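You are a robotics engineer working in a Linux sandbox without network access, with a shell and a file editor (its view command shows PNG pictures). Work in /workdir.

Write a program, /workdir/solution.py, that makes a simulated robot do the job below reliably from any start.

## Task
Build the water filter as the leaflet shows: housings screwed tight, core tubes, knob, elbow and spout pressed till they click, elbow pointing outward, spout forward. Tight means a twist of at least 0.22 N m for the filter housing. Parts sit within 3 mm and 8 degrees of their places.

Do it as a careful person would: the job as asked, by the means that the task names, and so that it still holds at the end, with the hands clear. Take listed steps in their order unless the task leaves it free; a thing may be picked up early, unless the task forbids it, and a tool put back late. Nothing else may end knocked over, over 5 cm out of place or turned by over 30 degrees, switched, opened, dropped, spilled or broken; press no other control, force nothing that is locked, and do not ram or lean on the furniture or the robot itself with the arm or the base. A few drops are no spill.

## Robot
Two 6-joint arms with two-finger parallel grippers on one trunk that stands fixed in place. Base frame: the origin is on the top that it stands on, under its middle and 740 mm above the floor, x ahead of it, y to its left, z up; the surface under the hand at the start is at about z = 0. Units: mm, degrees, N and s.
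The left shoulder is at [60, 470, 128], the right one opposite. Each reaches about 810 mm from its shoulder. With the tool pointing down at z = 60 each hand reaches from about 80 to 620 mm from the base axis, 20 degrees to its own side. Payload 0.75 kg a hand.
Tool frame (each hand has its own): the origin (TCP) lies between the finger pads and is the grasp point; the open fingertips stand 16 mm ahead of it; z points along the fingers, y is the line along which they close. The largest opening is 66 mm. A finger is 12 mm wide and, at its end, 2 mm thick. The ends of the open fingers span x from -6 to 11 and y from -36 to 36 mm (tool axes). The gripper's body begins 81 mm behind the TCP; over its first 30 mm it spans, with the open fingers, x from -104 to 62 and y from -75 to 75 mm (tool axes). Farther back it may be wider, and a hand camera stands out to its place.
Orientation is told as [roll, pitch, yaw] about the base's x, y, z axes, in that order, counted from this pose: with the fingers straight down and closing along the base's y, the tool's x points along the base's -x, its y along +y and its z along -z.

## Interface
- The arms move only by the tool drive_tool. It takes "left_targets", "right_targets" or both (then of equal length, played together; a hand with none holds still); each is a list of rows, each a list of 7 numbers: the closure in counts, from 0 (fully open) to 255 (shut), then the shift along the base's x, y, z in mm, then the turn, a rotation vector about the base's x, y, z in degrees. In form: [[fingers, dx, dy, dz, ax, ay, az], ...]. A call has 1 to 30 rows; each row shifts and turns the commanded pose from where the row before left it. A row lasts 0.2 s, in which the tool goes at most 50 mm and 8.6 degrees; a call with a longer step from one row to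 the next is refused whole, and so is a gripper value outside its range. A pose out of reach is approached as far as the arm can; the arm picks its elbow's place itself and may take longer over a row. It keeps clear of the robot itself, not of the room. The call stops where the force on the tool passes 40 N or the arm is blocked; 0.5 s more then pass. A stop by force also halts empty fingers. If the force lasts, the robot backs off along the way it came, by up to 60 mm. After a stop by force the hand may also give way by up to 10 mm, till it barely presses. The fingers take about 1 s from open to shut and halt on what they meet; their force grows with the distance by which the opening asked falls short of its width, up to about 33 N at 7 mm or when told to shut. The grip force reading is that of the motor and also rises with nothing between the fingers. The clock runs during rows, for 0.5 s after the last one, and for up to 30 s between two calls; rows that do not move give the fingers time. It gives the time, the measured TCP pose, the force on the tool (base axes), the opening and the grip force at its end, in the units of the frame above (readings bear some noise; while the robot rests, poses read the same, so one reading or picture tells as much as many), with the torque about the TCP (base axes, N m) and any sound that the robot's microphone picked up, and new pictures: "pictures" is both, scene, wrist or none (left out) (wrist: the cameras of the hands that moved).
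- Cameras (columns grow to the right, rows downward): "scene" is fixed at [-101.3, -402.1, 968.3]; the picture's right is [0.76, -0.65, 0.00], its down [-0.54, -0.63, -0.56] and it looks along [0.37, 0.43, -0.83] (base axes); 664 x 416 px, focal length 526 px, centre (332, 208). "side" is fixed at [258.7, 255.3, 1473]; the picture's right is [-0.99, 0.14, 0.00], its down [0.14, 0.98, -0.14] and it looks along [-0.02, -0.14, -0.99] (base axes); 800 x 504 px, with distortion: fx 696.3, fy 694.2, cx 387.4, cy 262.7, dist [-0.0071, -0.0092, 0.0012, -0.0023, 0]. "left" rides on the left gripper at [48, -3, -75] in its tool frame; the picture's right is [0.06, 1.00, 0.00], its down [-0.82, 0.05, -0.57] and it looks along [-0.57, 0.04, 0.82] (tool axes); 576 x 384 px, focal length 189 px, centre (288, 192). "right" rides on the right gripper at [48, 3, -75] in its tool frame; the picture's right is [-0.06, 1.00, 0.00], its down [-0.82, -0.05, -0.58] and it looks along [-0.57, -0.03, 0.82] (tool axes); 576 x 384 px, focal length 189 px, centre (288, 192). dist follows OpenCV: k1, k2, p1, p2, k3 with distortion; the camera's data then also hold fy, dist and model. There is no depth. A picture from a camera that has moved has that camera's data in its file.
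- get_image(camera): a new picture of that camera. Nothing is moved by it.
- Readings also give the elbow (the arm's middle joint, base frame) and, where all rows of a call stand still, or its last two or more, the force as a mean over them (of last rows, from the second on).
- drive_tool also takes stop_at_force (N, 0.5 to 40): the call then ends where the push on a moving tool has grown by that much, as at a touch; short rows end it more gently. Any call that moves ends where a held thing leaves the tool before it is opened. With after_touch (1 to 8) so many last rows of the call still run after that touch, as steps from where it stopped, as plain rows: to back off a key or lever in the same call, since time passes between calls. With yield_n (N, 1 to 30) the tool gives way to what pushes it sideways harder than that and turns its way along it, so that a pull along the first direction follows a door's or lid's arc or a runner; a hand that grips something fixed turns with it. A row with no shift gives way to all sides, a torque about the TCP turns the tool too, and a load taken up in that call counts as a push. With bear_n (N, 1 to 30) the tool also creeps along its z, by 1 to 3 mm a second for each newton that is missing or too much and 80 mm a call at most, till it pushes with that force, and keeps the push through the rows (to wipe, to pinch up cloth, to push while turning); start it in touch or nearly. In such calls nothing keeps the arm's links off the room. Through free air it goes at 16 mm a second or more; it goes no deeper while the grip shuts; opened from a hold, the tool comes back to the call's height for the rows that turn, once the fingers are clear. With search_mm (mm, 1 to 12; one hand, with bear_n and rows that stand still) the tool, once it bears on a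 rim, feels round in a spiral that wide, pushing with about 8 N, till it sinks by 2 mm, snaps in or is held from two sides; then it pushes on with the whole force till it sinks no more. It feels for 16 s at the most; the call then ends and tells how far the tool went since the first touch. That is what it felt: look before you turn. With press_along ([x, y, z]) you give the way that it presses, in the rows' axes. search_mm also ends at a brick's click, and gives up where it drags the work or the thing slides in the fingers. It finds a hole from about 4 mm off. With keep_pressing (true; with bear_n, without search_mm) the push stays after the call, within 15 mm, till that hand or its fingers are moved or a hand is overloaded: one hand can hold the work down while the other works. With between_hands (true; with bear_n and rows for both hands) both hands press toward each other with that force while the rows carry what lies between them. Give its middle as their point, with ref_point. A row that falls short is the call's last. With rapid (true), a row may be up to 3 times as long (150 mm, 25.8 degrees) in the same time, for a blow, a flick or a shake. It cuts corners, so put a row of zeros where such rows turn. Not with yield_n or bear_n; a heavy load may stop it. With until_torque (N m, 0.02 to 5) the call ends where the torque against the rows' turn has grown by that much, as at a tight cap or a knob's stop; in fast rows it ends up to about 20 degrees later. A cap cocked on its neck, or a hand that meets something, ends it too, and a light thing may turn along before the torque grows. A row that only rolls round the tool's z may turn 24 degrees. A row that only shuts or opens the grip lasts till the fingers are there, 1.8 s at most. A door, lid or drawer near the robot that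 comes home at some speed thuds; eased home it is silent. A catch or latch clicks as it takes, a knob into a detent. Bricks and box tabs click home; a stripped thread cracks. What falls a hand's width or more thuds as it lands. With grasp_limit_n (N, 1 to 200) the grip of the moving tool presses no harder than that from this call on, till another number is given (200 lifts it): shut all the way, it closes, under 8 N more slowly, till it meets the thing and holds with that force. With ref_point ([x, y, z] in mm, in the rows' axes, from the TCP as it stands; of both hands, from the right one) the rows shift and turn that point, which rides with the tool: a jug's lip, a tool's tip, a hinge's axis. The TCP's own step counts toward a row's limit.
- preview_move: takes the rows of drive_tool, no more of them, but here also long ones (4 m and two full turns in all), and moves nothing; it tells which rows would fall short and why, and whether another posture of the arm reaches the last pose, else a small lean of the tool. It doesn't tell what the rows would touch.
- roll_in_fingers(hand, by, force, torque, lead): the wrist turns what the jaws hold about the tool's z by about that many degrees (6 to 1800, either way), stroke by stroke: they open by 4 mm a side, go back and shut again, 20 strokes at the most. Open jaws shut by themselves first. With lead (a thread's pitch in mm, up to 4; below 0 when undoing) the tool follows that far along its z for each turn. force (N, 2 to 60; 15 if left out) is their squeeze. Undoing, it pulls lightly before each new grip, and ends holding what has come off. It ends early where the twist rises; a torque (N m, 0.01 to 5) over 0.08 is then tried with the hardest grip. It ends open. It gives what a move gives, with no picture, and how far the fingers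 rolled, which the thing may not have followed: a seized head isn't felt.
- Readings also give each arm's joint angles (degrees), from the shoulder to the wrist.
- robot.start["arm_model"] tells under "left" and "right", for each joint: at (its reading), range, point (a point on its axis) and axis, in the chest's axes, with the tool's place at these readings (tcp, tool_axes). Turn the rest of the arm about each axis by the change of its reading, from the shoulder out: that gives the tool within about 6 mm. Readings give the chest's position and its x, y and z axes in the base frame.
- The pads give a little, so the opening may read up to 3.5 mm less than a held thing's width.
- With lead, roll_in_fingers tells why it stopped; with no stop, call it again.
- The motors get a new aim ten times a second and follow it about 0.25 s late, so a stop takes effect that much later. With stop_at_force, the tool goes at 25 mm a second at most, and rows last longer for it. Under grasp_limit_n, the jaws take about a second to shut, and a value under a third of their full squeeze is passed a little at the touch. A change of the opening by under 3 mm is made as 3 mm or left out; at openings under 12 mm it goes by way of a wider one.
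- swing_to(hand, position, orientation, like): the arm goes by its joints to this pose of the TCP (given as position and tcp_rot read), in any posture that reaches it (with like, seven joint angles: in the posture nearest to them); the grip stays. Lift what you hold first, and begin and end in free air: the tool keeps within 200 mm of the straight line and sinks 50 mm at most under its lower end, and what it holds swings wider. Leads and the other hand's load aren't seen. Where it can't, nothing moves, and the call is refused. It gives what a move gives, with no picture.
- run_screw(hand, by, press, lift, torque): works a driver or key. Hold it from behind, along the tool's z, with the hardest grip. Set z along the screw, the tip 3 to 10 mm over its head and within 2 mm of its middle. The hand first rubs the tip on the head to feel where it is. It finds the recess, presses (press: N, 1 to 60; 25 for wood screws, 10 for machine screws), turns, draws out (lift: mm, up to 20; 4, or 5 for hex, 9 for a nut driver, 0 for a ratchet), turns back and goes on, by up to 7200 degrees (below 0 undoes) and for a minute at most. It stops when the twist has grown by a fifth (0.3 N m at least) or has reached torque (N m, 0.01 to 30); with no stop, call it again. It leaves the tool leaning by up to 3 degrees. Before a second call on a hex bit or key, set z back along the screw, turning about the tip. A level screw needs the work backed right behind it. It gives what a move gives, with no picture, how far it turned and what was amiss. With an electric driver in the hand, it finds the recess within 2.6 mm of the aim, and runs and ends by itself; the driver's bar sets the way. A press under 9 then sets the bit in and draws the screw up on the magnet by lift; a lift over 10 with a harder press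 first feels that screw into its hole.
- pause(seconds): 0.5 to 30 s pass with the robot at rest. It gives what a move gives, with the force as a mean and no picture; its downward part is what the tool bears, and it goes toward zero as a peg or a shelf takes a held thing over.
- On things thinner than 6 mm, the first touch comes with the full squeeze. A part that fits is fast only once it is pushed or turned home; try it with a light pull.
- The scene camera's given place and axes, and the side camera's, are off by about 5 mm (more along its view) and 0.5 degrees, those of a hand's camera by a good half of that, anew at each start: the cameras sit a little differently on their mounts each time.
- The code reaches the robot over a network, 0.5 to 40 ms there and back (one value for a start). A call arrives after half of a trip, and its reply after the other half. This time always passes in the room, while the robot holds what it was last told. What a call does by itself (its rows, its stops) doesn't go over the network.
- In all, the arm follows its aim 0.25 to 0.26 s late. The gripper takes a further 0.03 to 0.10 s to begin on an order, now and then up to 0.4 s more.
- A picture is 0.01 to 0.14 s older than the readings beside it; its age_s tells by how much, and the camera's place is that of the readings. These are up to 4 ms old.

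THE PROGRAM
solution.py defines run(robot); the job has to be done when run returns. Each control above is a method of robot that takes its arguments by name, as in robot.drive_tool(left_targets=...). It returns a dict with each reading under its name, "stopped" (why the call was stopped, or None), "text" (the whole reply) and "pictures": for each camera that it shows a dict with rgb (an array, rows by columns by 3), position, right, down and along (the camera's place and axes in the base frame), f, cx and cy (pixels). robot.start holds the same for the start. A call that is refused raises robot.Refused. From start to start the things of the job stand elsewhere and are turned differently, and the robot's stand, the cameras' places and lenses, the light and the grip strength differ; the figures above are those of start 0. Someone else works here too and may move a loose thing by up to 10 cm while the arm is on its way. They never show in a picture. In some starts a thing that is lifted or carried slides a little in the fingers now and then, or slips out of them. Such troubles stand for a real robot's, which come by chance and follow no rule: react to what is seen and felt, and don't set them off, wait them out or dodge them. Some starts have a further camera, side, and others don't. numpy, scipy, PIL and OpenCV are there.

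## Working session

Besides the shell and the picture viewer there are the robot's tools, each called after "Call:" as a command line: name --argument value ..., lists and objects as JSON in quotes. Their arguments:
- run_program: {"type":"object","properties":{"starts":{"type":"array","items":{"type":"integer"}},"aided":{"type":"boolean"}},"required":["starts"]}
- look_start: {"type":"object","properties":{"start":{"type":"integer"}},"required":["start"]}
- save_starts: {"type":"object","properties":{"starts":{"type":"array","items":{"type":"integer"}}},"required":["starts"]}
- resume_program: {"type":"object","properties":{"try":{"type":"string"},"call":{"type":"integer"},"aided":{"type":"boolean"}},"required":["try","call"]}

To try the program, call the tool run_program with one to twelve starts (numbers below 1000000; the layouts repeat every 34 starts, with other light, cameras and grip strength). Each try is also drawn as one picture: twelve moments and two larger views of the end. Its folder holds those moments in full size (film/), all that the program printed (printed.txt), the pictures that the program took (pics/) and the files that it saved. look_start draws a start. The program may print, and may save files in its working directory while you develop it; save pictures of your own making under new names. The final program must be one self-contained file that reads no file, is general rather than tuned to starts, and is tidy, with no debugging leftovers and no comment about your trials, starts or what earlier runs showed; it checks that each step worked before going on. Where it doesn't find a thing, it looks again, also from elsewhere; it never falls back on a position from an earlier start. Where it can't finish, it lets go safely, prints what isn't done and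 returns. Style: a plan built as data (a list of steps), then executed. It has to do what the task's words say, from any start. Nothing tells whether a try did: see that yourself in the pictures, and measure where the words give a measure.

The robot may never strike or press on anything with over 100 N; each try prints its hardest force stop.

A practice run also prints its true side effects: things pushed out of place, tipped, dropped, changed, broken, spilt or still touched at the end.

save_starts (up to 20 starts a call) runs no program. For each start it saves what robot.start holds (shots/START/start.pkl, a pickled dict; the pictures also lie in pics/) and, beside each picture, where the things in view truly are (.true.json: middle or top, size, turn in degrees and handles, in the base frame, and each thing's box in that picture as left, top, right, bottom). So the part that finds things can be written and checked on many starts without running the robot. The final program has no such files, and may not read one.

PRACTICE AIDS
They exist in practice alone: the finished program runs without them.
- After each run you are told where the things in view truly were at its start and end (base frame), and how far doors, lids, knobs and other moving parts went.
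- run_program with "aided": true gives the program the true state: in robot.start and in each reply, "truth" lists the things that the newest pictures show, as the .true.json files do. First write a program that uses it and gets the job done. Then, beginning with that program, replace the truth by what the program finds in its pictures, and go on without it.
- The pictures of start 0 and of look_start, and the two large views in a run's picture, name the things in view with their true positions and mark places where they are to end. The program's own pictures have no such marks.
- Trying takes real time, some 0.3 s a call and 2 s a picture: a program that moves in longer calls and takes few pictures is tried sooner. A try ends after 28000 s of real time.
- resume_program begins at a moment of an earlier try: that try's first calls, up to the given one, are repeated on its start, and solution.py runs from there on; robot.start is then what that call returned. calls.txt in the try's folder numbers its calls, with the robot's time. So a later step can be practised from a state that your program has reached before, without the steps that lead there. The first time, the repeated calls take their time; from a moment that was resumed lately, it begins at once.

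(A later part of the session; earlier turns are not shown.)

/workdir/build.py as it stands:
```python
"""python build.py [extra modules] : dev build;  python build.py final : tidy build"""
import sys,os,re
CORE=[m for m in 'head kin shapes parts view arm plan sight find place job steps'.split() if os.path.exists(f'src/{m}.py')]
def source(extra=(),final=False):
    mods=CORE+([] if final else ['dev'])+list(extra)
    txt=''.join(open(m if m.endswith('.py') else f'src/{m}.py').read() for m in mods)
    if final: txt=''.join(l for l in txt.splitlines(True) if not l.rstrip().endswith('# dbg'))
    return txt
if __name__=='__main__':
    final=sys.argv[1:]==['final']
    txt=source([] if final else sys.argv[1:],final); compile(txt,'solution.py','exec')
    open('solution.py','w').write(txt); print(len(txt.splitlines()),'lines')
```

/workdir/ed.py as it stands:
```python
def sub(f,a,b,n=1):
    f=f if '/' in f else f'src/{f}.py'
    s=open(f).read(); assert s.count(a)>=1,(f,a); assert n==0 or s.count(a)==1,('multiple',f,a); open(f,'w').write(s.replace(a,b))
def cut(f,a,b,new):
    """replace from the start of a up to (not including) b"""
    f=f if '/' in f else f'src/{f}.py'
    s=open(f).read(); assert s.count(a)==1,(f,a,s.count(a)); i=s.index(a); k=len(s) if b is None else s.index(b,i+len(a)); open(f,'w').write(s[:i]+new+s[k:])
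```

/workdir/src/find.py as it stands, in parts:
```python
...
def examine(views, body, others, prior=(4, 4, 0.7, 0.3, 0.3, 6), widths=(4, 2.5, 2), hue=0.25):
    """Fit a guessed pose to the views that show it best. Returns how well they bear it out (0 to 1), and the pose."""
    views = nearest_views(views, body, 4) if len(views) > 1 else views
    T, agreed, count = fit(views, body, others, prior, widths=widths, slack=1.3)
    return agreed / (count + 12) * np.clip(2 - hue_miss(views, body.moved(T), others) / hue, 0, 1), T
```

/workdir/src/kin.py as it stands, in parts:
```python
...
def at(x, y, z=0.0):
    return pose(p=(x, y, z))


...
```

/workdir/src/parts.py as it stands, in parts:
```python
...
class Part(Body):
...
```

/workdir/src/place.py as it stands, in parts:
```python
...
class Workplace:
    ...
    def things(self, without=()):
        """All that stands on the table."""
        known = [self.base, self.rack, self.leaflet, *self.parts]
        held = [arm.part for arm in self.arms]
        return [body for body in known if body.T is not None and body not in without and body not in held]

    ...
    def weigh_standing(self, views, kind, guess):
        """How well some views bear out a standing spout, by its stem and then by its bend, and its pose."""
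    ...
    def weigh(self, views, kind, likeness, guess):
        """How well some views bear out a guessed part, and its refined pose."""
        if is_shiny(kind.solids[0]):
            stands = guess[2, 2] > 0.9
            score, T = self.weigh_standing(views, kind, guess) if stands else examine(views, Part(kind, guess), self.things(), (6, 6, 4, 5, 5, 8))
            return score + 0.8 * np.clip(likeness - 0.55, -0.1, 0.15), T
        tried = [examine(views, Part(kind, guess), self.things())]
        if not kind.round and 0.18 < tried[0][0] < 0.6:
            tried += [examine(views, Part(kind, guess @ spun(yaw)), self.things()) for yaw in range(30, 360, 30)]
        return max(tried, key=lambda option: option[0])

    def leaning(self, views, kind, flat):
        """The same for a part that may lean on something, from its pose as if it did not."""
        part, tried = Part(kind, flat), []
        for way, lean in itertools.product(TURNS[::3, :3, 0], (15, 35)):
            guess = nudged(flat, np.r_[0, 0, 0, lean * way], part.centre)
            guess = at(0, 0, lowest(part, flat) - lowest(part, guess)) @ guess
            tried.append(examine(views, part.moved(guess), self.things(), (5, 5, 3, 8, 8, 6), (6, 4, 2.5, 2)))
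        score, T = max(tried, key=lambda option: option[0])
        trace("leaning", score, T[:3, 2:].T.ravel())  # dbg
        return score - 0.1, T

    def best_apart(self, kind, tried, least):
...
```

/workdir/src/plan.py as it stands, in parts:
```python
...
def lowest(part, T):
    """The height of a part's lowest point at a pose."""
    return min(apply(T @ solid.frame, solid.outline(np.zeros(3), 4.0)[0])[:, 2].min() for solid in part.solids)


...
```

```bash
cd /workdir && cat src/find.py src/sight.py && cat t66.py && cat t30.py && cat only.py src/dev.py
```

```text
# ---------------------------------------------------------------- finding things

TABLE_AREA = ((-30.0, -470.0), (720.0, 660.0))
ALL_TURNS, HEIGHTS = range(0, 360, 12), (6.0, 16.0, 29.0, 48.0, 70.0, 116.0)


def tinged(colours):
    """Colours with their hue stressed over their brightness."""
    return 2.2 * colours - 1.2 * colours.mean(-1, keepdims=True)


class Overhead:
    """Plan views of an area, made from several views; at each height the things that end there show sharply."""

    def __init__(self, views, area=TABLE_AREA, step=2.5):
        self.views, self.step, self.layers, self.known = views, step, {}, []
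        self.x, self.y = np.meshgrid(*(np.arange(a, b, step) for a, b in zip(*area)), indexing="ij")

    def layer(self, z):
        """Colour and smoothness of the plane at a height, and where it is seen at all."""
        if z not in self.layers:
            points = np.stack([self.x, self.y, z + 0 * self.x], -1).astype(np.float32)
            values, coarseness = [], []
            for view in self.views:
                local = (points - view.eye.astype(np.float32)) @ view.T[:3, :3].astype(np.float32)
                pixels = view.pixels(local)
                grain = np.einsum("ijk,ijk->ij", local, local) / view.f / max(view.eye[2] - z, 1)
                values.append(cv2.remap(view.textured(), pixels.astype(np.float32), None, cv2.INTER_LINEAR))
                coarseness.append(np.where(view.sees(pixels) & (local[..., 2] > 20) & (grain < 6), grain, np.inf))
            best = np.argsort(coarseness, axis=0)[:5]
            seen = np.isfinite(np.take_along_axis(np.array(coarseness), best, 0))
            ranked = np.sort(np.where(seen[..., None], np.take_along_axis(np.array(values), best[..., None], 0), np.inf), axis=0)
            count = seen.sum(0)[None, ..., None]
            middle = (np.take_along_axis(ranked, np.maximum(count - 1, 0) // 2, 0) + np.take_along_axis(ranked, count // 2, 0))[0] / 2
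            self.layers[z] = np.where(count[0] > 0, middle, 1).astype(np.float32), count[0, ..., 0] > 0
        return self.layers[z]

    def under(self, body, margin):
        """Where a body stands, or within a margin of it."""
        covered = np.zeros(self.x.shape, np.uint8)
        for solid in body.solids:
            corners = apply(body.T @ solid.frame, solid.outline(np.zeros(3), 6.0)[0])
            if corners[:, 2].min() < 60:
                cells = np.rint((corners[:, :2] - (self.x[0, 0], self.y[0, 0])) / self.step).astype(np.int32)
                cv2.fillConvexPoly(covered, cv2.convexHull(cells[:, ::-1].copy()), 1)
        size = 2 * int(margin / self.step) + 1
        return cv2.dilate(covered, cv2.getStructuringElement(cv2.MORPH_ELLIPSE, (size, size))) > 0

    def explain(self, bodies):
        """From now on, take what looks like these bodies in their places for bare table."""
        self.known += [(self.under(body, 6), body.name) for body in bodies]

    def surroundings(self):
        """All wide areas that look unlike the table and are not yet explained."""
        colours = self.unexplained(HEIGHTS[0])[..., :3]
        grey = np.maximum(colours.mean(-1), 0.05)
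        odd = ((grey < 0.62) | (np.ptp(colours, axis=-1) > 0.22 * grey)).astype(np.uint8)
        disc = cv2.getStructuringElement(cv2.MORPH_ELLIPSE, (int(75 / self.step) | 1,) * 2)
        return cv2.morphologyEx(cv2.blur(255 * odd, (int(30 / self.step),) * 2) // 150, cv2.MORPH_OPEN, disc)

    def explain_surroundings(self):
        """From now on, pass over the surroundings."""
        disc = cv2.getStructuringElement(cv2.MORPH_ELLIPSE, (int(36 / self.step) | 1,) * 2)
        self.known.append((cv2.dilate(self.surroundings(), disc) > 0, "surroundings"))

    def unexplained(self, z):
        image = self.layer(z)[0].copy()
        hue = image[..., :3] / np.maximum(image[..., :3].mean(-1, keepdims=True), 0.05)
        for covered, name in self.known:
            if name == "rack":
                covered = covered & (np.linalg.norm(hue - np.divide(WOOD, np.mean(WOOD)), axis=-1) < 0.27)
            elif name == "base":
                covered = covered & (np.ptp(hue, axis=-1) < 0.6)
            image[covered] = 1
        return image


class Surroundings:
    """What lies round the work, such as trays and bins: a low obstacle of unknown shape."""

    middle, reach, height = np.zeros(3), 2000.0, 45.0

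    def __init__(self, overhead):
        self.corner, self.step = np.array([overhead.x[0, 0], overhead.y[0, 0]]), overhead.step
        self.distance = cv2.distanceTransform(1 - overhead.surroundings(), cv2.DIST_L2, 3) * overhead.step

    def gap(self, points, within=None):
        cells = np.clip(np.rint((points[:, :2] - self.corner) / self.step).astype(int), 0, np.array(self.distance.shape) - 1)
        return np.hypot(self.distance[cells[:, 0], cells[:, 1]], np.maximum(points[:, 2] - self.height, 0))


def overlap(part, other):
    """Whether two parts would take up much the same room."""
    return np.mean(other.gap(apply(part.T, part_spheres(part)[:, :3])) < 1.5) > 0.2 or (
        part.kind is other.kind and np.linalg.norm(part.middle - other.middle) < 0.6 * part.reach)


def stencil(body, step):
    """A body's plan view with a margin of table: colours, weights, and the usual height of what shows."""
    half = int((np.hypot(*body.middle[:2]) + body.reach + 12) / step)
    x, y = np.meshgrid(*[(np.arange(-2 * half - 1, 2 * half + 1) + 0.5) * step / 2] * 2, indexing="ij")
    rays = np.c_[x.ravel(), y.ravel(), np.full(x.size, -5000.0)]
    depth, colours, who = cast([body], np.array([0, 0, 5000.0]), rays / np.linalg.norm(rays, axis=1, keepdims=True))
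    size = (2 * half + 1,) * 2
    covered = (who == 0).reshape(x.shape).astype(np.float32)
    shade = 1 - 0.5 * (1 - covered) * cv2.GaussianBlur(covered, (0, 0), 10 / step)
    colours = cv2.GaussianBlur(colours.reshape(*x.shape, 3).astype(np.float32) * shade[..., None], (0, 0), 3 / step)
    inside = cv2.resize(covered, size, interpolation=cv2.INTER_AREA)
    weights = cv2.dilate(inside, cv2.getStructuringElement(cv2.MORPH_ELLIPSE, (11, 11) if is_shiny(body.solids[0]) else (7, 7)))
    return cv2.resize(colours, size, interpolation=cv2.INTER_AREA), weights / weights.sum(), np.percentile(5000 - depth[who == 0], 60)


def candidates(overhead, body, turns, count):
    """The likeliest poses of a body that rests on a top as its own pose says, each with its likeness."""
    colours, weights, height = stencil(body, overhead.step)
    half, image = len(weights) // 2, overhead.unexplained(min(HEIGHTS, key=lambda z: abs(z - height)))
    if is_shiny(body.solids[0]):
        image, colours = image[..., 3:], np.maximum(4 * cv2.GaussianBlur(colours, (0, 0), 1.4)[..., :1] - 3, 0.7)
    else:
        image, colours = tinged(image[..., :3]), tinged(colours)
    usual = np.tensordot(weights, colours, 2)
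    energy = np.sum(weights[..., None] * (colours - usual) ** 2)
    powers = np.dstack([image, np.sum(image ** 2, axis=-1)])
    best, yaws = np.full(overhead.x.shape, -np.inf), np.zeros(overhead.x.shape)
    for yaw in turns:
        turning = cv2.getRotationMatrix2D((half, half), yaw, 1)
        pattern = cv2.warpAffine(np.dstack([weights[..., None] * (colours - usual), weights]), turning, weights.shape)
        means = cv2.filter2D(powers, -1, pattern[..., -1] / pattern[..., -1].sum())
        shared = sum(cv2.filter2D(image[..., c], -1, pattern[..., c]) for c in range(len(usual)))
        scatter = means[..., -1] + np.sum(0.3 * (means[..., :-1] - usual) ** 2 - means[..., :-1] ** 2, axis=-1)
        likeness = 2 * shared / (energy + scatter)
        yaws[likeness > best], best = yaw, np.maximum(best, likeness)
    found = []
    for _ in range(count):
        k = np.unravel_index(best.argmax(), best.shape)
        found.append((best[k], at(overhead.x[k], overhead.y[k]) @ spun(yaws[k]) @ body.T))
        best[np.hypot(overhead.x - overhead.x[k], overhead.y - overhead.y[k]) < max(0.5 * body.reach, 12)] = -np.inf
    return found


def sweep(views, body, others, poses):
    """Of many poses near the body's own, the one whose edges the views bear out best."""
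    sets = [Edges(view.blurred(1.2), body, others, 4, stride=1.5) for view in views]
    support = [sum(len(edges) * edges.support(some) for edges in sets) for some in np.array_split(poses, len(poses) // 1000 + 1)]
    return poses[np.concatenate(support).argmax()]


def spread(T, xs, ys, yaws=(0,)):
    """A pose shifted over a grid, and turned about its own upright."""
    turned = [pose(turn(EZ, yaw) @ T[:3, :3], T[:3, 3]) for yaw in yaws]
    shifts = np.zeros((len(xs) * len(ys), 1, 4, 4))
    shifts[:, 0, :2, 3] = list(itertools.product(xs, ys))
    return (shifts + turned).reshape(-1, 4, 4)


def nearest_views(views, body, count):
    """The views that show a body largest."""
    middle, ranked = body.middle, []
    around = middle + 0.6 * body.reach * np.vstack([np.zeros(3), np.eye(3), -np.eye(3)])
    for view in views:
        share = np.mean(view.sees(view.project(around)))
        if share > 0.5 and (middle - view.eye) @ view.T[:3, 2] > 20:
            ranked.append((np.linalg.norm(middle - view.eye) / view.f / share ** 2, len(ranked), view))
    return [view for _, _, view in sorted(ranked)[:count]]


def hue_miss(views, body, others):
    """How far the hue that the views show on a body is from its own."""
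    misses = []
    for view in views:
        middle = body.middle
        steps = np.linspace(-1, 1, 15) * view.f * body.reach / np.linalg.norm(middle - view.eye)
        pixels = view.project(middle) + np.array(list(itertools.product(steps, steps)))
        pixels = pixels[view.sees(pixels)]
        _, expected, who = cast([body, *others], view.eye, view.rays(pixels))
        seen, expected = view.colours(pixels[who == 0]) + 0.15, expected[who == 0] + 0.15
        misses += list(np.linalg.norm(seen / seen.mean(1, keepdims=True) - expected / expected.mean(1, keepdims=True), axis=1))
    return np.median(misses) if misses else 1.0


def examine(views, body, others, prior=(4, 4, 0.7, 0.3, 0.3, 6), widths=(4, 2.5, 2), hue=0.25):
    """Fit a guessed pose to the views that show it best. Returns how well they bear it out (0 to 1), and the pose."""
    views = nearest_views(views, body, 4) if len(views) > 1 else views
    T, agreed, count = fit(views, body, others, prior, widths=widths, slack=1.3)
    return agreed / (count + 12) * np.clip(2 - hue_miss(views, body.moved(T), others) / hue, 0, 1), T


# ---------------------------------------------------------------- the cameras

FINGER_OUTLINE = np.array([(21.1, 29.8, -48), (8.3, 0.5, 16.8), (-1.4, 0, 15.3), (-27.2, 7.1, -56)])


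def finger_outline(width, side):
    """Corners of one finger's silhouette, in the tool frame."""
    return (FINGER_OUTLINE + (0, width / 2, 0)) * (1, side, 1)


def table_colour(views):
    """The usual colour of the work top in some views of one camera."""
    x, y = np.meshgrid(np.arange(60, 480, 12.0), np.arange(-400, 400, 12.0))
    points, samples = np.c_[x.ravel(), y.ravel(), 0 * x.ravel()], []
    for view in views:
        pixels = view.project(points)
        samples.append(view.colours(pixels[view.sees(pixels)]) * view.white)
    samples = np.vstack(samples)
    plain = (samples.min(1) > 0.6 * samples.max(1)) & (samples.mean(1) > 40)
    return np.percentile(samples[plain], 45, axis=0) if plain.sum() > 20 else views[0].white


def hide_fingers(view, tool, width):
    for side in (1, -1):
        corners = view.project(apply(tool, finger_outline(width, side)))
        border = view.middle[0] + 400 * side
        polygon = np.vstack([(border, corners[0, 1] - 25), corners, (corners[3, 0], 500), (border, 500)]).astype(np.int32)
        cv2.fillPoly(view.usable, [polygon], 0)
        cv2.polylines(view.usable, [polygon], True, 0, 5)


def hide_bodies(view, bodies):
    h, w = view.usable.shape
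    u, v = np.meshgrid(np.arange(4, w, 8.0), np.arange(4, h, 8.0))
    covered = (cast(bodies, view.eye, view.rays(np.c_[u.ravel(), v.ravel()]))[2] >= 0).reshape(u.shape).astype(np.uint8)
    view.usable[cv2.resize(cv2.dilate(covered, np.ones((3, 3))), (w, h), interpolation=cv2.INTER_NEAREST) > 0] = 0


def fit_mount(views, mount, width):
    """A hand camera's true pose in its tool frame, from the outline of the fingers. Returns it and how sure it is."""
    view = copy.copy(views[0])
    view.image, view.T = np.median([v.image for v in views], axis=0), mount
    points, ways = [], []
    for side in (1, -1):
        corners = finger_outline(width, side)
        for a, b, shares in zip(corners, corners[1:], ((0.15, 0.93, 16), (0.25, 0.75, 4), (0.06, 0.9, 16))):
            points.append(a + np.linspace(*shares)[:, None] * (b - a))
            ways += [side * unit(b - a)] * shares[2]
    points, x = np.vstack(points), np.zeros(6)
    for reach in (16, 10, 5, 3, 2):
        view.T = nudged(mount, x)
        pixels = view.project(points)
        along = view.project(points + 0.2 * np.array(ways)) - pixels
        normal = np.c_[-along[:, 1], along[:, 0]] / np.linalg.norm(along, axis=1, keepdims=True)
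        shifts = np.arange(-reach, reach + 0.1, 0.5)
        grey = {d: view.colours(pixels + (shifts[:, None, None] + d) * normal).mean(-1) for d in (-2, -1, 1, 2)}
        shift, height = peaks((grey[1] - grey[-1]) * (grey[-2] < 0.45 * grey[2]), shifts)
        found = pixels + shift[:, None] * normal
        x, information = solve(lambda y: np.sum((view.pixels(apply(inv(nudged(mount, y)), points)) - found) * normal, axis=1),
                               2.0 * (height > 0.12), x, (3, 3, 3, 0.3, 0.3, 0.3), 0.3 * reach)
    trace("mount", x, np.mean(height > 0.12))  # dbg
    return nudged(mount, x)


def locate(view, body, others, reach):
    """A body's pose as one hand camera sees it, when the camera's aim may be off by reach pixels."""
    coarse = view.blurred(1.2)
    edges, shifts = Edges(coarse, body, others, 5, stride=2), np.arange(-reach, reach + 1, 3) / view.f
    turns = Rotation.from_rotvec([(a, b, roll) for a in shifts for b in shifts for roll in np.radians((-6, -3, 0, 3, 6))]).as_matrix()
    poses = view.T @ np.array([pose(R) for R in turns]) @ inv(view.T) @ body.T
    best = body.moved(poses[edges.support(poses).argmax()])
    return fit([view], best, others, (20, 20, 20, 8, 8, 8), widths=(6, 4, 3, 2, 1.5, 1.5))


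def calibrate(arms, base, sightings):
    """Fit the joints' offsets and the base's place to sightings of it: (arm, joint readings, base's pose in the camera)."""
    def place(x):
        return nudged(base.T, np.array([x[0], x[1], 0, 0, 0, x[2]]))

    def misses(x):
        offsets = dict(zip(arms, x[3:].reshape(-1, 6)))
        return np.concatenate([difference(arm.kin.forward(q + offsets[arm]) @ arm.mount @ seen, place(x), (0, 0, BASE_TOP))
                               / (1, 1, 1, 0.35, 0.35, 0.3) for arm, q, seen in sightings])

    x = np.r_[0, 0, 0, np.concatenate([arm.offset for arm in arms])]
    for scale in (30, 8, 3, 3):
        x, _ = solve(misses, 1.0, x, [12, 12, 3] + [2, 0.8, 0.8, 4, 2.5, 4] * len(arms), scale)
    for arm, offset in zip(arms, x[3:].reshape(-1, 6)):
        arm.offset = offset
    trace("calibrated", len(sightings), x, misses(x).reshape(-1, 6).std(0))  # dbg
    return place(x)
"""search_near episodes of new runs: flat vs loose fits"""
exec(open('lab.py').read());exec(open('spset.py').read())
kind=KINDS['spout']
for d in sorted(sum((glob.glob(f'runs/{r}*') for r in sys.argv[1:]),[])):
    run=os.path.basename(d);S=[s for s in snaps(run) if s['tag']=='near' and s['kind']=='spout'];eps=[]
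    for s in S:
        if eps and np.allclose(eps[-1][-1]['point'],s['point']): eps[-1].append(s)
        else: eps.append([s])
    for ep in eps:
        V=[restore(run,s)[2] for s in ep];j,arm,_=restore(run,ep[-1]);j.surroundings=load_survey('019_start'+run.split('start')[1])[0].surroundings;pt=ep[0]['point'][:2]
        o=Overhead(V,(pt-200,pt+200));o.explain(j.things()+j.fixtures)
        try: truth=spout_after(run,ep[-1]['n'])
        except StopIteration: truth=None
        out=[]
        for rest in kind.rests[:2]:
            for lk,G in j.resting(o,kind,rest,2):
                for prior in((6,6,.7,.5,.5,8),(6,6,2,2,2,8),(6,6,4,5,5,8)):
                    sc,T=examine(V,Part(kind,G),j.things(),prior);p=Part(kind,T);j.parts.append(p);c=(j.costs_at(p,T)+kind.grasps.cost).min();j.parts.pop()
                    if sc>.35: out.append(f"   lk {lk:.2f} {prior[2]} sc {sc:.2f} low {lowest(p,T):.1f} row {T[2,:3]} cost {c:.1f}"+('' if truth is None else f" err {difference(T,truth,p.centre).round()}"))
        print(run,[s['n'] for s in ep],None if truth is None else truth[2,:3]);print(*out[:6],sep='\n')
"""routes offline through a whole planned job"""
exec(open('lab.py').read())
def setq(arm,T):
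    R=arm.kin.forward(arm.kin.inverse(T)-arm.offset);arm.reply=dict(arm.reply);arm.reply[arm.hand+'_position']=R[:3,3];arm.reply[arm.hand+'_tcp_rot']=Rotation.from_matrix(R[:3,:3]@TOOL_DOWN).as_euler('xyz',degrees=True)
for s in map(int,sys.argv[1:]):
    j=jobfor(s);j.permitted=lambda a,t:shoulder_room(a,t)>-12;out=[];t0=time.time();rows=[]
    for a in j.arms: setq(a,j.parking(a))
    def go(arm,T):
        for o in j.arms:
            if o is not arm and o in j.busy(): rows.append(len(route(o,j.parking(o),j.obstacles(o))));setq(o,j.parking(o))
        n=len(_T['lines']);p=route(arm,T,j.obstacles(arm));rows.append(len(p));setq(arm,T)
        if _T['lines'][n:]: out.append('<'+_T['lines'][-1][10:]+f' r{len(p)}>')
    for st in PLAN:
        try:
            out.append(st.kind[:3]+':')
            for n in range(4):
                if not j.loose(st.kind): raise Failure()
                tr=j.choose(st);g,t=tr.part.kind.grasps.classes[tr.grasp[0]];out.append(f"{tr.arm.hand[0]}{tr.cost:.0f}/{t}")
                arm,p=tr.arm,tr.part;tool=p.kind.grasps.tools[tr.grasp];arm.open_to(approach_opening(g));arm.reply[arm.hand+'_width']=g.width
                go(arm,backed_off(p.T@tool,p,24));setq(arm,at(0,0,35)@p.T@tool);arm.part,arm.grip,arm.carried=p,g,inv(tool);arm.closure=255
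                if tr.stopover is None:
                    turning=j.fitting_turn(arm,st);go(arm,j.base.T@st.pose(st.top+12)@turning@tool);p.T=j.base.T@st.pose(st.free)@turning
                else:
                    turning=j.best_turn(arm,at(0,0,3)@tr.stopover,45);p.T=tr.stopover@turning;go(arm,at(0,0,20)@p.T@tool);out.append('>' if tr.stopover[2,2]>.9 else '~')
                arm.part=None;arm.open_to(release_opening(g));setq(arm,backed_off(p.T@tool,p,22))
                if tr.stopover is None: break
            tr.part.seat=st.pose(st.seat);tr.part.T=j.base.T@tr.part.seat;out.append(' ')
        except Failure:
            out.append('X ')
            for p in j.loose(st.kind)[:1]: p.seat=st.pose(st.seat);p.T=j.base.T@p.seat
    print(s,round(time.time()-t0),'rows',sum(rows),max(rows),''.join(out),flush=True)


def main(robot):
    job = Job(robot)
    views = job.survey()
    job.find_furniture(views)
    job.find_parts(views, [step.kind for step in PLAN])
    print(*[l[:150] for l in _T['lines'] if 'discover spout' in l], sep='\n')
    to_do = [s for s in PLAN if s.kind in ('knob', 'spout')]
    while to_do: job.skipping(to_do)
    job.leave()


import pickle, time, traceback
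np.set_printoptions(precision=2, suppress=True, linewidth=220)
_T = {'lines': [], 'n': 0, 't0': time.time(), 'echo': False, 'cpu': time.process_time()}
def trace(*a):
    s = f"[{_T['n']}] " + ' '.join(f'{x:.2f}' if isinstance(x, (float, np.floating)) else str(x) for x in a)
    _T['lines'].append(s)
    if _T['echo']: print(s)
_T['snaps'] = []
def keep(tag, j, arm, **k):
    _T['snaps'].append(dict(tag=tag, n=_T['n'], hand=arm.hand, offset=[a.offset.copy() for a in j.arms], mount=[a.mount.copy() for a in j.arms], white=dict(j.white),
          reply=[{k: v for k, v in a.reply.items() if k not in ('pictures', 'text')} for a in j.arms], base=j.base.T.copy(), rack=j.rack.T.copy(), leaflet=j.leaflet.T.copy(),
          parts=[(p.name, p.T.copy(), p.seat) for p in j.parts], held=None if arm.part is None else (j.parts.index(arm.part), arm.grip.__dict__, arm.pinch, arm.carried), **k))
def _skipping(job, to_do):
    step = to_do[0]
    trace("STEP", step.what)
    try: job.perform(step)
    except Failure as trouble:
        print("NOT DONE", step.what, trouble); trace("NOT DONE", step.what, trouble); job.leave(); _T['bad'] = _T.get('bad', 0) + 1
        if _T['bad'] > 2: to_do[1:] = []
    to_do.pop(0); return True
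Job.skipping = _skipping
class Rec:
    def __init__(s, robot):
        s.robot = robot; s.start = robot.start; s.Refused = robot.Refused; s.log = [('start', {}, s.strip(robot.start), time.time())]
    def strip(s, r):
        r = dict(r)
        if r.get('pictures'): r['pictures'] = {c: {k: v for k, v in p.items() if k != 'rgb'} for c, p in r['pictures'].items()}
        return r
    def __getattr__(s, n):
        f = getattr(s.robot, n)
        def g(**k):
            _T['n'] += 1
            try: r = f(**k)
            except s.Refused as e:
                s.log.append((n, k, {'refused': str(e)}, time.time())); raise
            s.log.append((n, k, s.strip(r), time.time())); return r
        return g
    def save(s):
        pickle.dump(s.log, open('log.pkl', 'wb')); pickle.dump(_T['snaps'], open('snaps.pkl', 'wb')); open('trace.txt', 'w').write('\n'.join(_T['lines']) + '\n')
_plain_run = globals().get('run')
def main(robot): _plain_run(robot)
def run(robot):
    rec = Rec(robot)
    try: main(rec)
    except Exception: print(traceback.format_exc()[-900:]); trace(traceback.format_exc())
    finally:
        print('calls', _T['n'], 'real', int(time.time() - _T['t0']), 'cpu', int(time.process_time() - _T['cpu'])); rec.save()
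```

```bash
cd /workdir && cat spset.py && timeout 560 python t66.py 020 2>&1 | cut -c1-150 | head -90
```

```text
"""episodes for the spout finder (exec after lab.py)"""
def load_survey(run):
    D=pickle.load(open(f'v/sv_{run}.pkl','rb'));j=Job(Replay(rundir(run)));j.base.T,j.rack.T,j.leaflet.T=D['base'],D['rack'],D['leaflet']
    j.parts=[Part(KINDS[n],T) for n,T in D['parts']];S=Surroundings.__new__(Surroundings);S.__dict__=D['sur'];j.surroundings=[S,*behind_leaflet(j.leaflet.T)]
    V=[]
    for im,us,T,f,mid,wh in D['views']:
        v=View.__new__(View);v.image,v.usable,v.T,v.f,v.middle,v.white=im.astype('f4'),us,T,f,mid,wh;V.append(v)
    return j,V
def spout_after(run,n):
    """pose at the last confirm before the next grip"""
    S=[s for s in snaps(run) if s['tag']=='confirm' and s['n']>=n and s['parts'][s['part']][0]=='spout']
    s=next(b for a,b in zip(S,S[1:]) if b['n']==a['n']+1 and b['reach']==3)
    return s['parts'][s['part']][1]
def load_near(run,calls):
    s=max((s for s in snaps(run) if s['n']<=calls[0]),key=lambda s:s['n']);j,arm,_=restore(run,s);R=_R[run][0]
    for a in j.arms: a.part=None
    j.parts=[p for p in j.parts if p.name!='spout'];j.surroundings=load_survey(run)[0].surroundings;V=[]
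    for c in calls:
        for (i,cam) in R.files:
            if i==c:
                for a in j.arms: a.reply=R.get(c)
                V.append(j.view(cam,R.get(c)))
    return j,V
SURVEYS={'018_start13':0,'018_start7':0,'019_start0':0,'019_start1':0,'019_start11':760,'019_start18':745,'019_start23':0,'019_start27':None,'019_start3':0,'019_start33':0,'019_start4':727,'019_start5':0,'019_start8':0,'019_start9':0}
NEAR=[('019_start4',range(765,770),'stand',(131.5,149.5)),('019_start3',range(848,853),'stand',(436,-2)),('019_start3',range(713,716),738,None),('019_start3',range(735,739),738,None),
      ('019_start3',range(767,770),769,None),('019_start11',range(759,761),760,None),('019_start18',range(742,746),745,None),('019_start4',range(718,720),727,None),
      ('019_start4',range(713,718),None,(457,68)),('019_start4',range(773,777),None,(407,244)),('019_start4',range(798,802),None,(458,-24)),('019_start3',range(869,873),None,(633,-275)),
      ('019_start18',range(716,720),None,(629,-188)),('019_start11',range(723,727),None,(629,-221))]
020_start18 [30, 31] [-0.27  0.94 -0.2 ]
   lk 0.53 0.7 sc 0.40 low -1.7 row [ 0.    0.99 -0.12] cost 2.1 err [-0.  0. -6. 13. 10.  4.]
   lk 0.53 2 sc 0.45 low -4.9 row [ 0.    1.   -0.07] cost 2.1 err [ 0.  1. -8. 15.  9.  4.]
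   lk 0.53 4 sc 0.45 low -5.9 row [ 0.01  1.   -0.07] cost 2.1 err [ 1.  1. -8. 16.  9.  4.]
020_start27 [30, 31] [-0.06  0.99 -0.1 ]
   lk 0.75 0.7 sc 0.59 low -1.6 row [-0.    0.99 -0.12] cost 5.0 err [ 0. -0.  0. -3. -0.  1.]
   lk 0.75 2 sc 0.50 low -2.2 row [-0.03  0.99 -0.11] cost 5.0 err [ 1. -0. -0. -2.  0.  2.]
   lk 0.75 4 sc 0.50 low -6.9 row [ 0.06  0.98 -0.2 ] cost inf err [ 1. -0. -2. -8. -4.  2.]
020_start27 [97, 98] [-0.06  0.99 -0.1 ]
   lk 0.72 0.7 sc 0.62 low -1.4 row [ 0.    0.99 -0.12] cost 5.0 err [ 0. -0.  0. -3.  0.  0.]
   lk 0.72 2 sc 0.63 low -1.9 row [-0.02  0.99 -0.11] cost 5.0 err [ 0. -0.  0. -2.  0.  0.]
   lk 0.72 4 sc 0.61 low -2.0 row [-0.06  0.99 -0.1 ] cost 5.0 err [ 0. -0.  0.  0. -0.  1.]
020_start3 [29, 30] [-0.31  0.95 -0.12]
   lk 0.67 0.7 sc 0.51 low -1.4 row [ 0.    0.99 -0.12] cost 10.9 err [-2. -3.  2.  9. 15. -2.]
   lk 0.67 2 sc 0.52 low -2.0 row [ 0.02  0.99 -0.11] cost inf err [-2. -3.  2. 10. 16. -2.]
   lk 0.67 4 sc 0.51 low -2.1 row [ 0.03  0.99 -0.11] cost inf err [-2. -3.  2. 11. 16. -2.]
020_start3 [56, 57] [-0.31  0.95 -0.12]
   lk 0.66 0.7 sc 0.49 low -0.7 row [ 0.    0.99 -0.12] cost 10.4 err [-2. -3.  2.  9. 15. -2.]
   lk 0.66 2 sc 0.50 low -0.9 row [ 0.01  0.99 -0.11] cost inf err [-2. -4.  3. 10. 16. -2.]
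   lk 0.66 4 sc 0.50 low -0.9 row [ 0.02  0.99 -0.11] cost inf err [-3. -4.  3. 10. 16. -2.]
   lk 0.39 0.7 sc 0.52 low -1.6 row [ 0.   -0.99 -0.11] cost 7.8 err [  12.   -4.    2.  -84. -138.   19.]
   lk 0.39 2 sc 0.50 low -2.9 row [ 0.01 -1.   -0.08] cost 6.8 err [  12.   -4.    2.  -83. -139.   17.]
   lk 0.39 4 sc 0.52 low -3.1 row [ 0.04 -1.   -0.08] cost 4.7 err [  12.   -4.    2.  -84. -141.   16.]
020_start33 [30, 31, 32] [-0.11  0.98 -0.19]
   lk 0.45 0.7 sc 0.44 low 6.5 row [-0.    0.99 -0.11] cost 3.2 err [-5. -2.  1.  7. -4.  0.]
   lk 0.45 2 sc 0.47 low 4.4 row [-0.01  1.   -0.07] cost 3.4 err [-5. -2.  0.  7. -6.  1.]
   lk 0.45 4 sc 0.47 low 3.3 row [-0.11  0.99 -0.05] cost inf err [-5. -3. -1.  1. -8.  2.]
   lk 0.32 0.7 sc 0.38 low -2.2 row [ 0.   -0.99 -0.12] cost inf err [  -2.  -17.   -8. -169.  -33.   28.]
   lk 0.32 2 sc 0.42 low -4.3 row [ 0.01 -0.99 -0.12] cost inf err [  -2.  -16.  -10. -169.  -31.   27.]
   lk 0.32 4 sc 0.44 low -4.7 row [ 0.07 -0.99 -0.12] cost inf err [  -3.  -16.  -10. -173.  -32.   28.]
020_start4 [30, 31] [-0.12  0.98 -0.13]
   lk 0.67 0.7 sc 0.73 low 1.5 row [-0.    0.99 -0.13] cost 2.0 err [-1.  0. -0.  7.  0. -0.]
   lk 0.67 2 sc 0.67 low 0.9 row [-0.02  0.99 -0.15] cost 2.1 err [-1. -0.  1.  5.  1. -0.]
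   lk 0.67 4 sc 0.69 low -3.3 row [-0.15  0.98 -0.14] cost 2.1 err [-1. -0.  0. -2.  0.  1.]
   lk 0.44 0.7 sc 0.56 low 1.4 row [-0.   -0.99 -0.12] cost 2.0 err [  -0.  -12.   -0. -172.   -1.   22.]
   lk 0.44 2 sc 0.52 low 2.6 row [-0.01 -0.99 -0.12] cost 2.0 err [  -0.  -13.    1. -171.   -1.   22.]
   lk 0.44 4 sc 0.52 low 2.6 row [-0.03 -0.99 -0.12] cost 2.0 err [  -0.  -13.    1. -170.   -1.   22.]
020_start9 [30, 31] None
   lk 0.68 0.7 sc 0.54 low 0.3 row [ 0.    0.99 -0.12] cost 2.5
   lk 0.68 2 sc 0.56 low 0.4 row [ 0.01  0.99 -0.1 ] cost 2.5
   lk 0.68 4 sc 0.56 low 0.7 row [ 0.02  0.99 -0.11] cost 2.5
   lk 0.45 0.7 sc 0.45 low 0.6 row [-0.   -0.99 -0.12] cost 2.5
   lk 0.45 2 sc 0.44 low 1.2 row [-0.01 -0.99 -0.13] cost 2.5
   lk 0.45 4 sc 0.44 low 1.6 row [ 0.02 -0.99 -0.13] cost 2.5
```

```bash
cd /workdir && python - <<'E'
from ed import *
sub('place',"""            stands = guess[2, 2] > 0.9
            score, T = self.weigh_standing(views, kind, guess) if stands else examine(views, Part(kind, guess), self.things(), (6, 6, 4, 5, 5, 8))
""","""            if guess[2, 2] > 0.9:
                score, T = self.weigh_standing(views, kind, guess)
            else:
                score, T = examine(views, Part(kind, guess), self.things(), (6, 6, 0.7, 0.5, 0.5, 8))
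""")
sub('place',"        return score - 0.1, T\n","        return score - 0.1, at(0, 0, max(lowest(part, flat) - lowest(part, T), 0)) @ T\n")
E
python build.py && (timeout 570 python t30.py 0 2 6 9 10 > v/a.txt & timeout 570 python t30.py 13 18 23 27 30 > v/b.txt; wait; cat v/a.txt v/b.txt)
```

```text
2471 lines
0 24 rows 1079 34 rin:l2/0 rin:l2/0 rin:l5/0>r1/0 tub:l0/0 tub:l0/10 tub:l2/30 whi:r2/30 bla:r0/10 gre:r0/0 dis:l0/0 dis:r0/10 dis:r1/20 hou:r8/45>l0/0 hou:r8/-60>r1/20 hou:r10/-90~r7/-60>r0/0 str:r3/0>l1/10 val:r1/10 kno:r3/-40 elb:l0/10 spo:l15/60>r2/30<221 19 216 0 r24> 
2 21 rows 988 33 rin:l2/0 rin:l2/0 rin:l3/10 tub:l0/0 tub:l0/10 tub:l2/30 whi:l2/30 bla:r0/10 gre:r0/0 dis:l0/0 dis:l1/-10 dis:l2/20<289 19 239 0 r21> hou:r8/45>l0/10 hou:r8/-60<41 39 148 1 r33>>r1/20 hou:r9/-60>r0/0 str:r3/0>l1/10 val:r1/10 kno:l1/20 elb:l1/10 spo:l15/60>r2/30<221 19 216 0 r22> 
6 23 rows 890 34 rin:l2/0 rin:l2/0 rin:l2/0 tub:l0/10 tub:l0/10 tub:l1/20 whi:r0/0 bla:r0/0 gre:r0/10 dis:l0/0 dis:l0/10 dis:l1/10 hou:r8/-60>r0/0 hou:r8/-60>r0/0 hou:r12/90~r8/-60>r0/10 str:l1/10 val:r2/10 kno:r0/10 elb:l0/10<217 19 215 0 r34> spo:l21/90~l17/60>l6/30 
9 26 rows 989 36 rin:l2/0 rin:l2/0 rin:l2/-10 tub:l0/0 tub:l0/0 tub:l0/10 whi:l3/30 bla:l0/0 gre:r0/0 dis:l0/0 dis:l0/0 dis:l0/10 hou:r9/-60>l0/0 hou:r11/90~r7/45<38 18 224 0 r22>>l0/0 hou:r18/-90~r8/-60>r0/10 str:l1/10 val:r2/20 kno:r2/0>l0/10 elb:l0/10<34 19 135 0 r18> spo:l16/60>r3/30 
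10 22 rows 1005 51 rin:l2/0 rin:l2/0 rin:l2/0 tub:l0/0 tub:l0/0 tub:l0/0 whi:l2/30 bla:l0/0 gre:l0/0 dis:l0/0 dis:l0/10 dis:r0/10 hou:r8/45>l0/0 hou:r10/-60>l0/0 hou:r11/90~r8/45<52 18 224 0 r21>>l0/10 str:l1/10 val:l3/10<123 19 120 0 r17> kno:r2/0>l0/10 elb:l1/10<193 19 215 0 r26> spo:l8/30>r3/30<42 19 136 0 r35> 
13 18 rows 970 36 rin:l2/0 rin:l2/0 rin:l3/10 tub:l0/0 tub:l0/0 tub:l2/30 whi:r1/20 bla:r0/0 gre:r0/0 dis:l0/0 dis:l0/0 dis:r0/-10 hou:r2/30 hou:r11/-60>r0/10 hou:r11/-90~r7/-60>r0/0 str:r3/10>l1/10 val:l3/10>r1/10 kno:l0/10 elb:l0/10<158 19 135 0 r17> spo:l17/60>r3/30<44 19 116 0 r32> 
18 18 rows 942 32 rin:l2/0 rin:l2/0 rin:l2/0 tub:l0/0 tub:l0/0 tub:l1/20 whi:l0/0 bla:r2/-30 gre:r0/10 dis:l0/0 dis:l0/0 dis:r1/20 hou:r7/45>l0/0 hou:r8/-60<64 18 208 0 r31>>l0/10 hou:r9/-60<1 60 68 1 r27>>r1/20 str:l1/10 val:r1/10 kno:r2/0>l0/10 elb:l1/10<196 19 214 0 r28> spo:X 
23 21 rows 925 27 rin:l2/0 rin:l2/0 rin:l4/0 tub:l0/10 tub:l0/0 tub:l0/0 whi:r0/0 bla:r0/10 gre:r1/20 dis:r0/0 dis:l0/0 dis:r1/20 hou:r7/-60>r0/0 hou:r8/-60>r0/10 hou:r8/-60>l0/10 str:r1/10 val:r5/-30<48 19 81 0 r14>>l1/10 kno:r0/10 elb:l2/0>r0/10<195 19 214 0 r22> spo:l14/60>l2/30<221 19 216 0 r21> 
27 20 rows 1107 40 rin:l2/0 rin:l2/0 rin:l3/-10 tub:l0/0 tub:l0/10 tub:l2/30 whi:r4/40 bla:l1/20 gre:r0/-10 dis:l0/0 dis:l0/10 dis:l2/-30 hou:r2/0>l0/10 hou:r8/45>l1/20 hou:r10/45>r1/10 str:l1/10 val:r1/10 kno:r2/0>l0/10 elb:l2/10 spo:l16/60<250 32 234 1 r38>>r2/30<221 19 216 0 r19> 
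30 19 rows 1111 38 rin:l2/0 rin:l2/0 rin:l2/0 tub:l1/20 tub:l0/0 tub:l0/0 whi:r0/0 bla:r0/10 gre:l0/10 dis:r0/0 dis:l0/0 dis:l0/0 hou:r0/0 hou:r8/-60>r1/20 hou:r10/-60>l0/0 str:l3/0<123 19 204 0 r38>>r1/10 val:r3/0>l1/10 kno:r0/10 elb:l4/0>r0/10<195 19 214 0 r20> spo:l16/60>l2/30<221 19 216 0 r21> 
```

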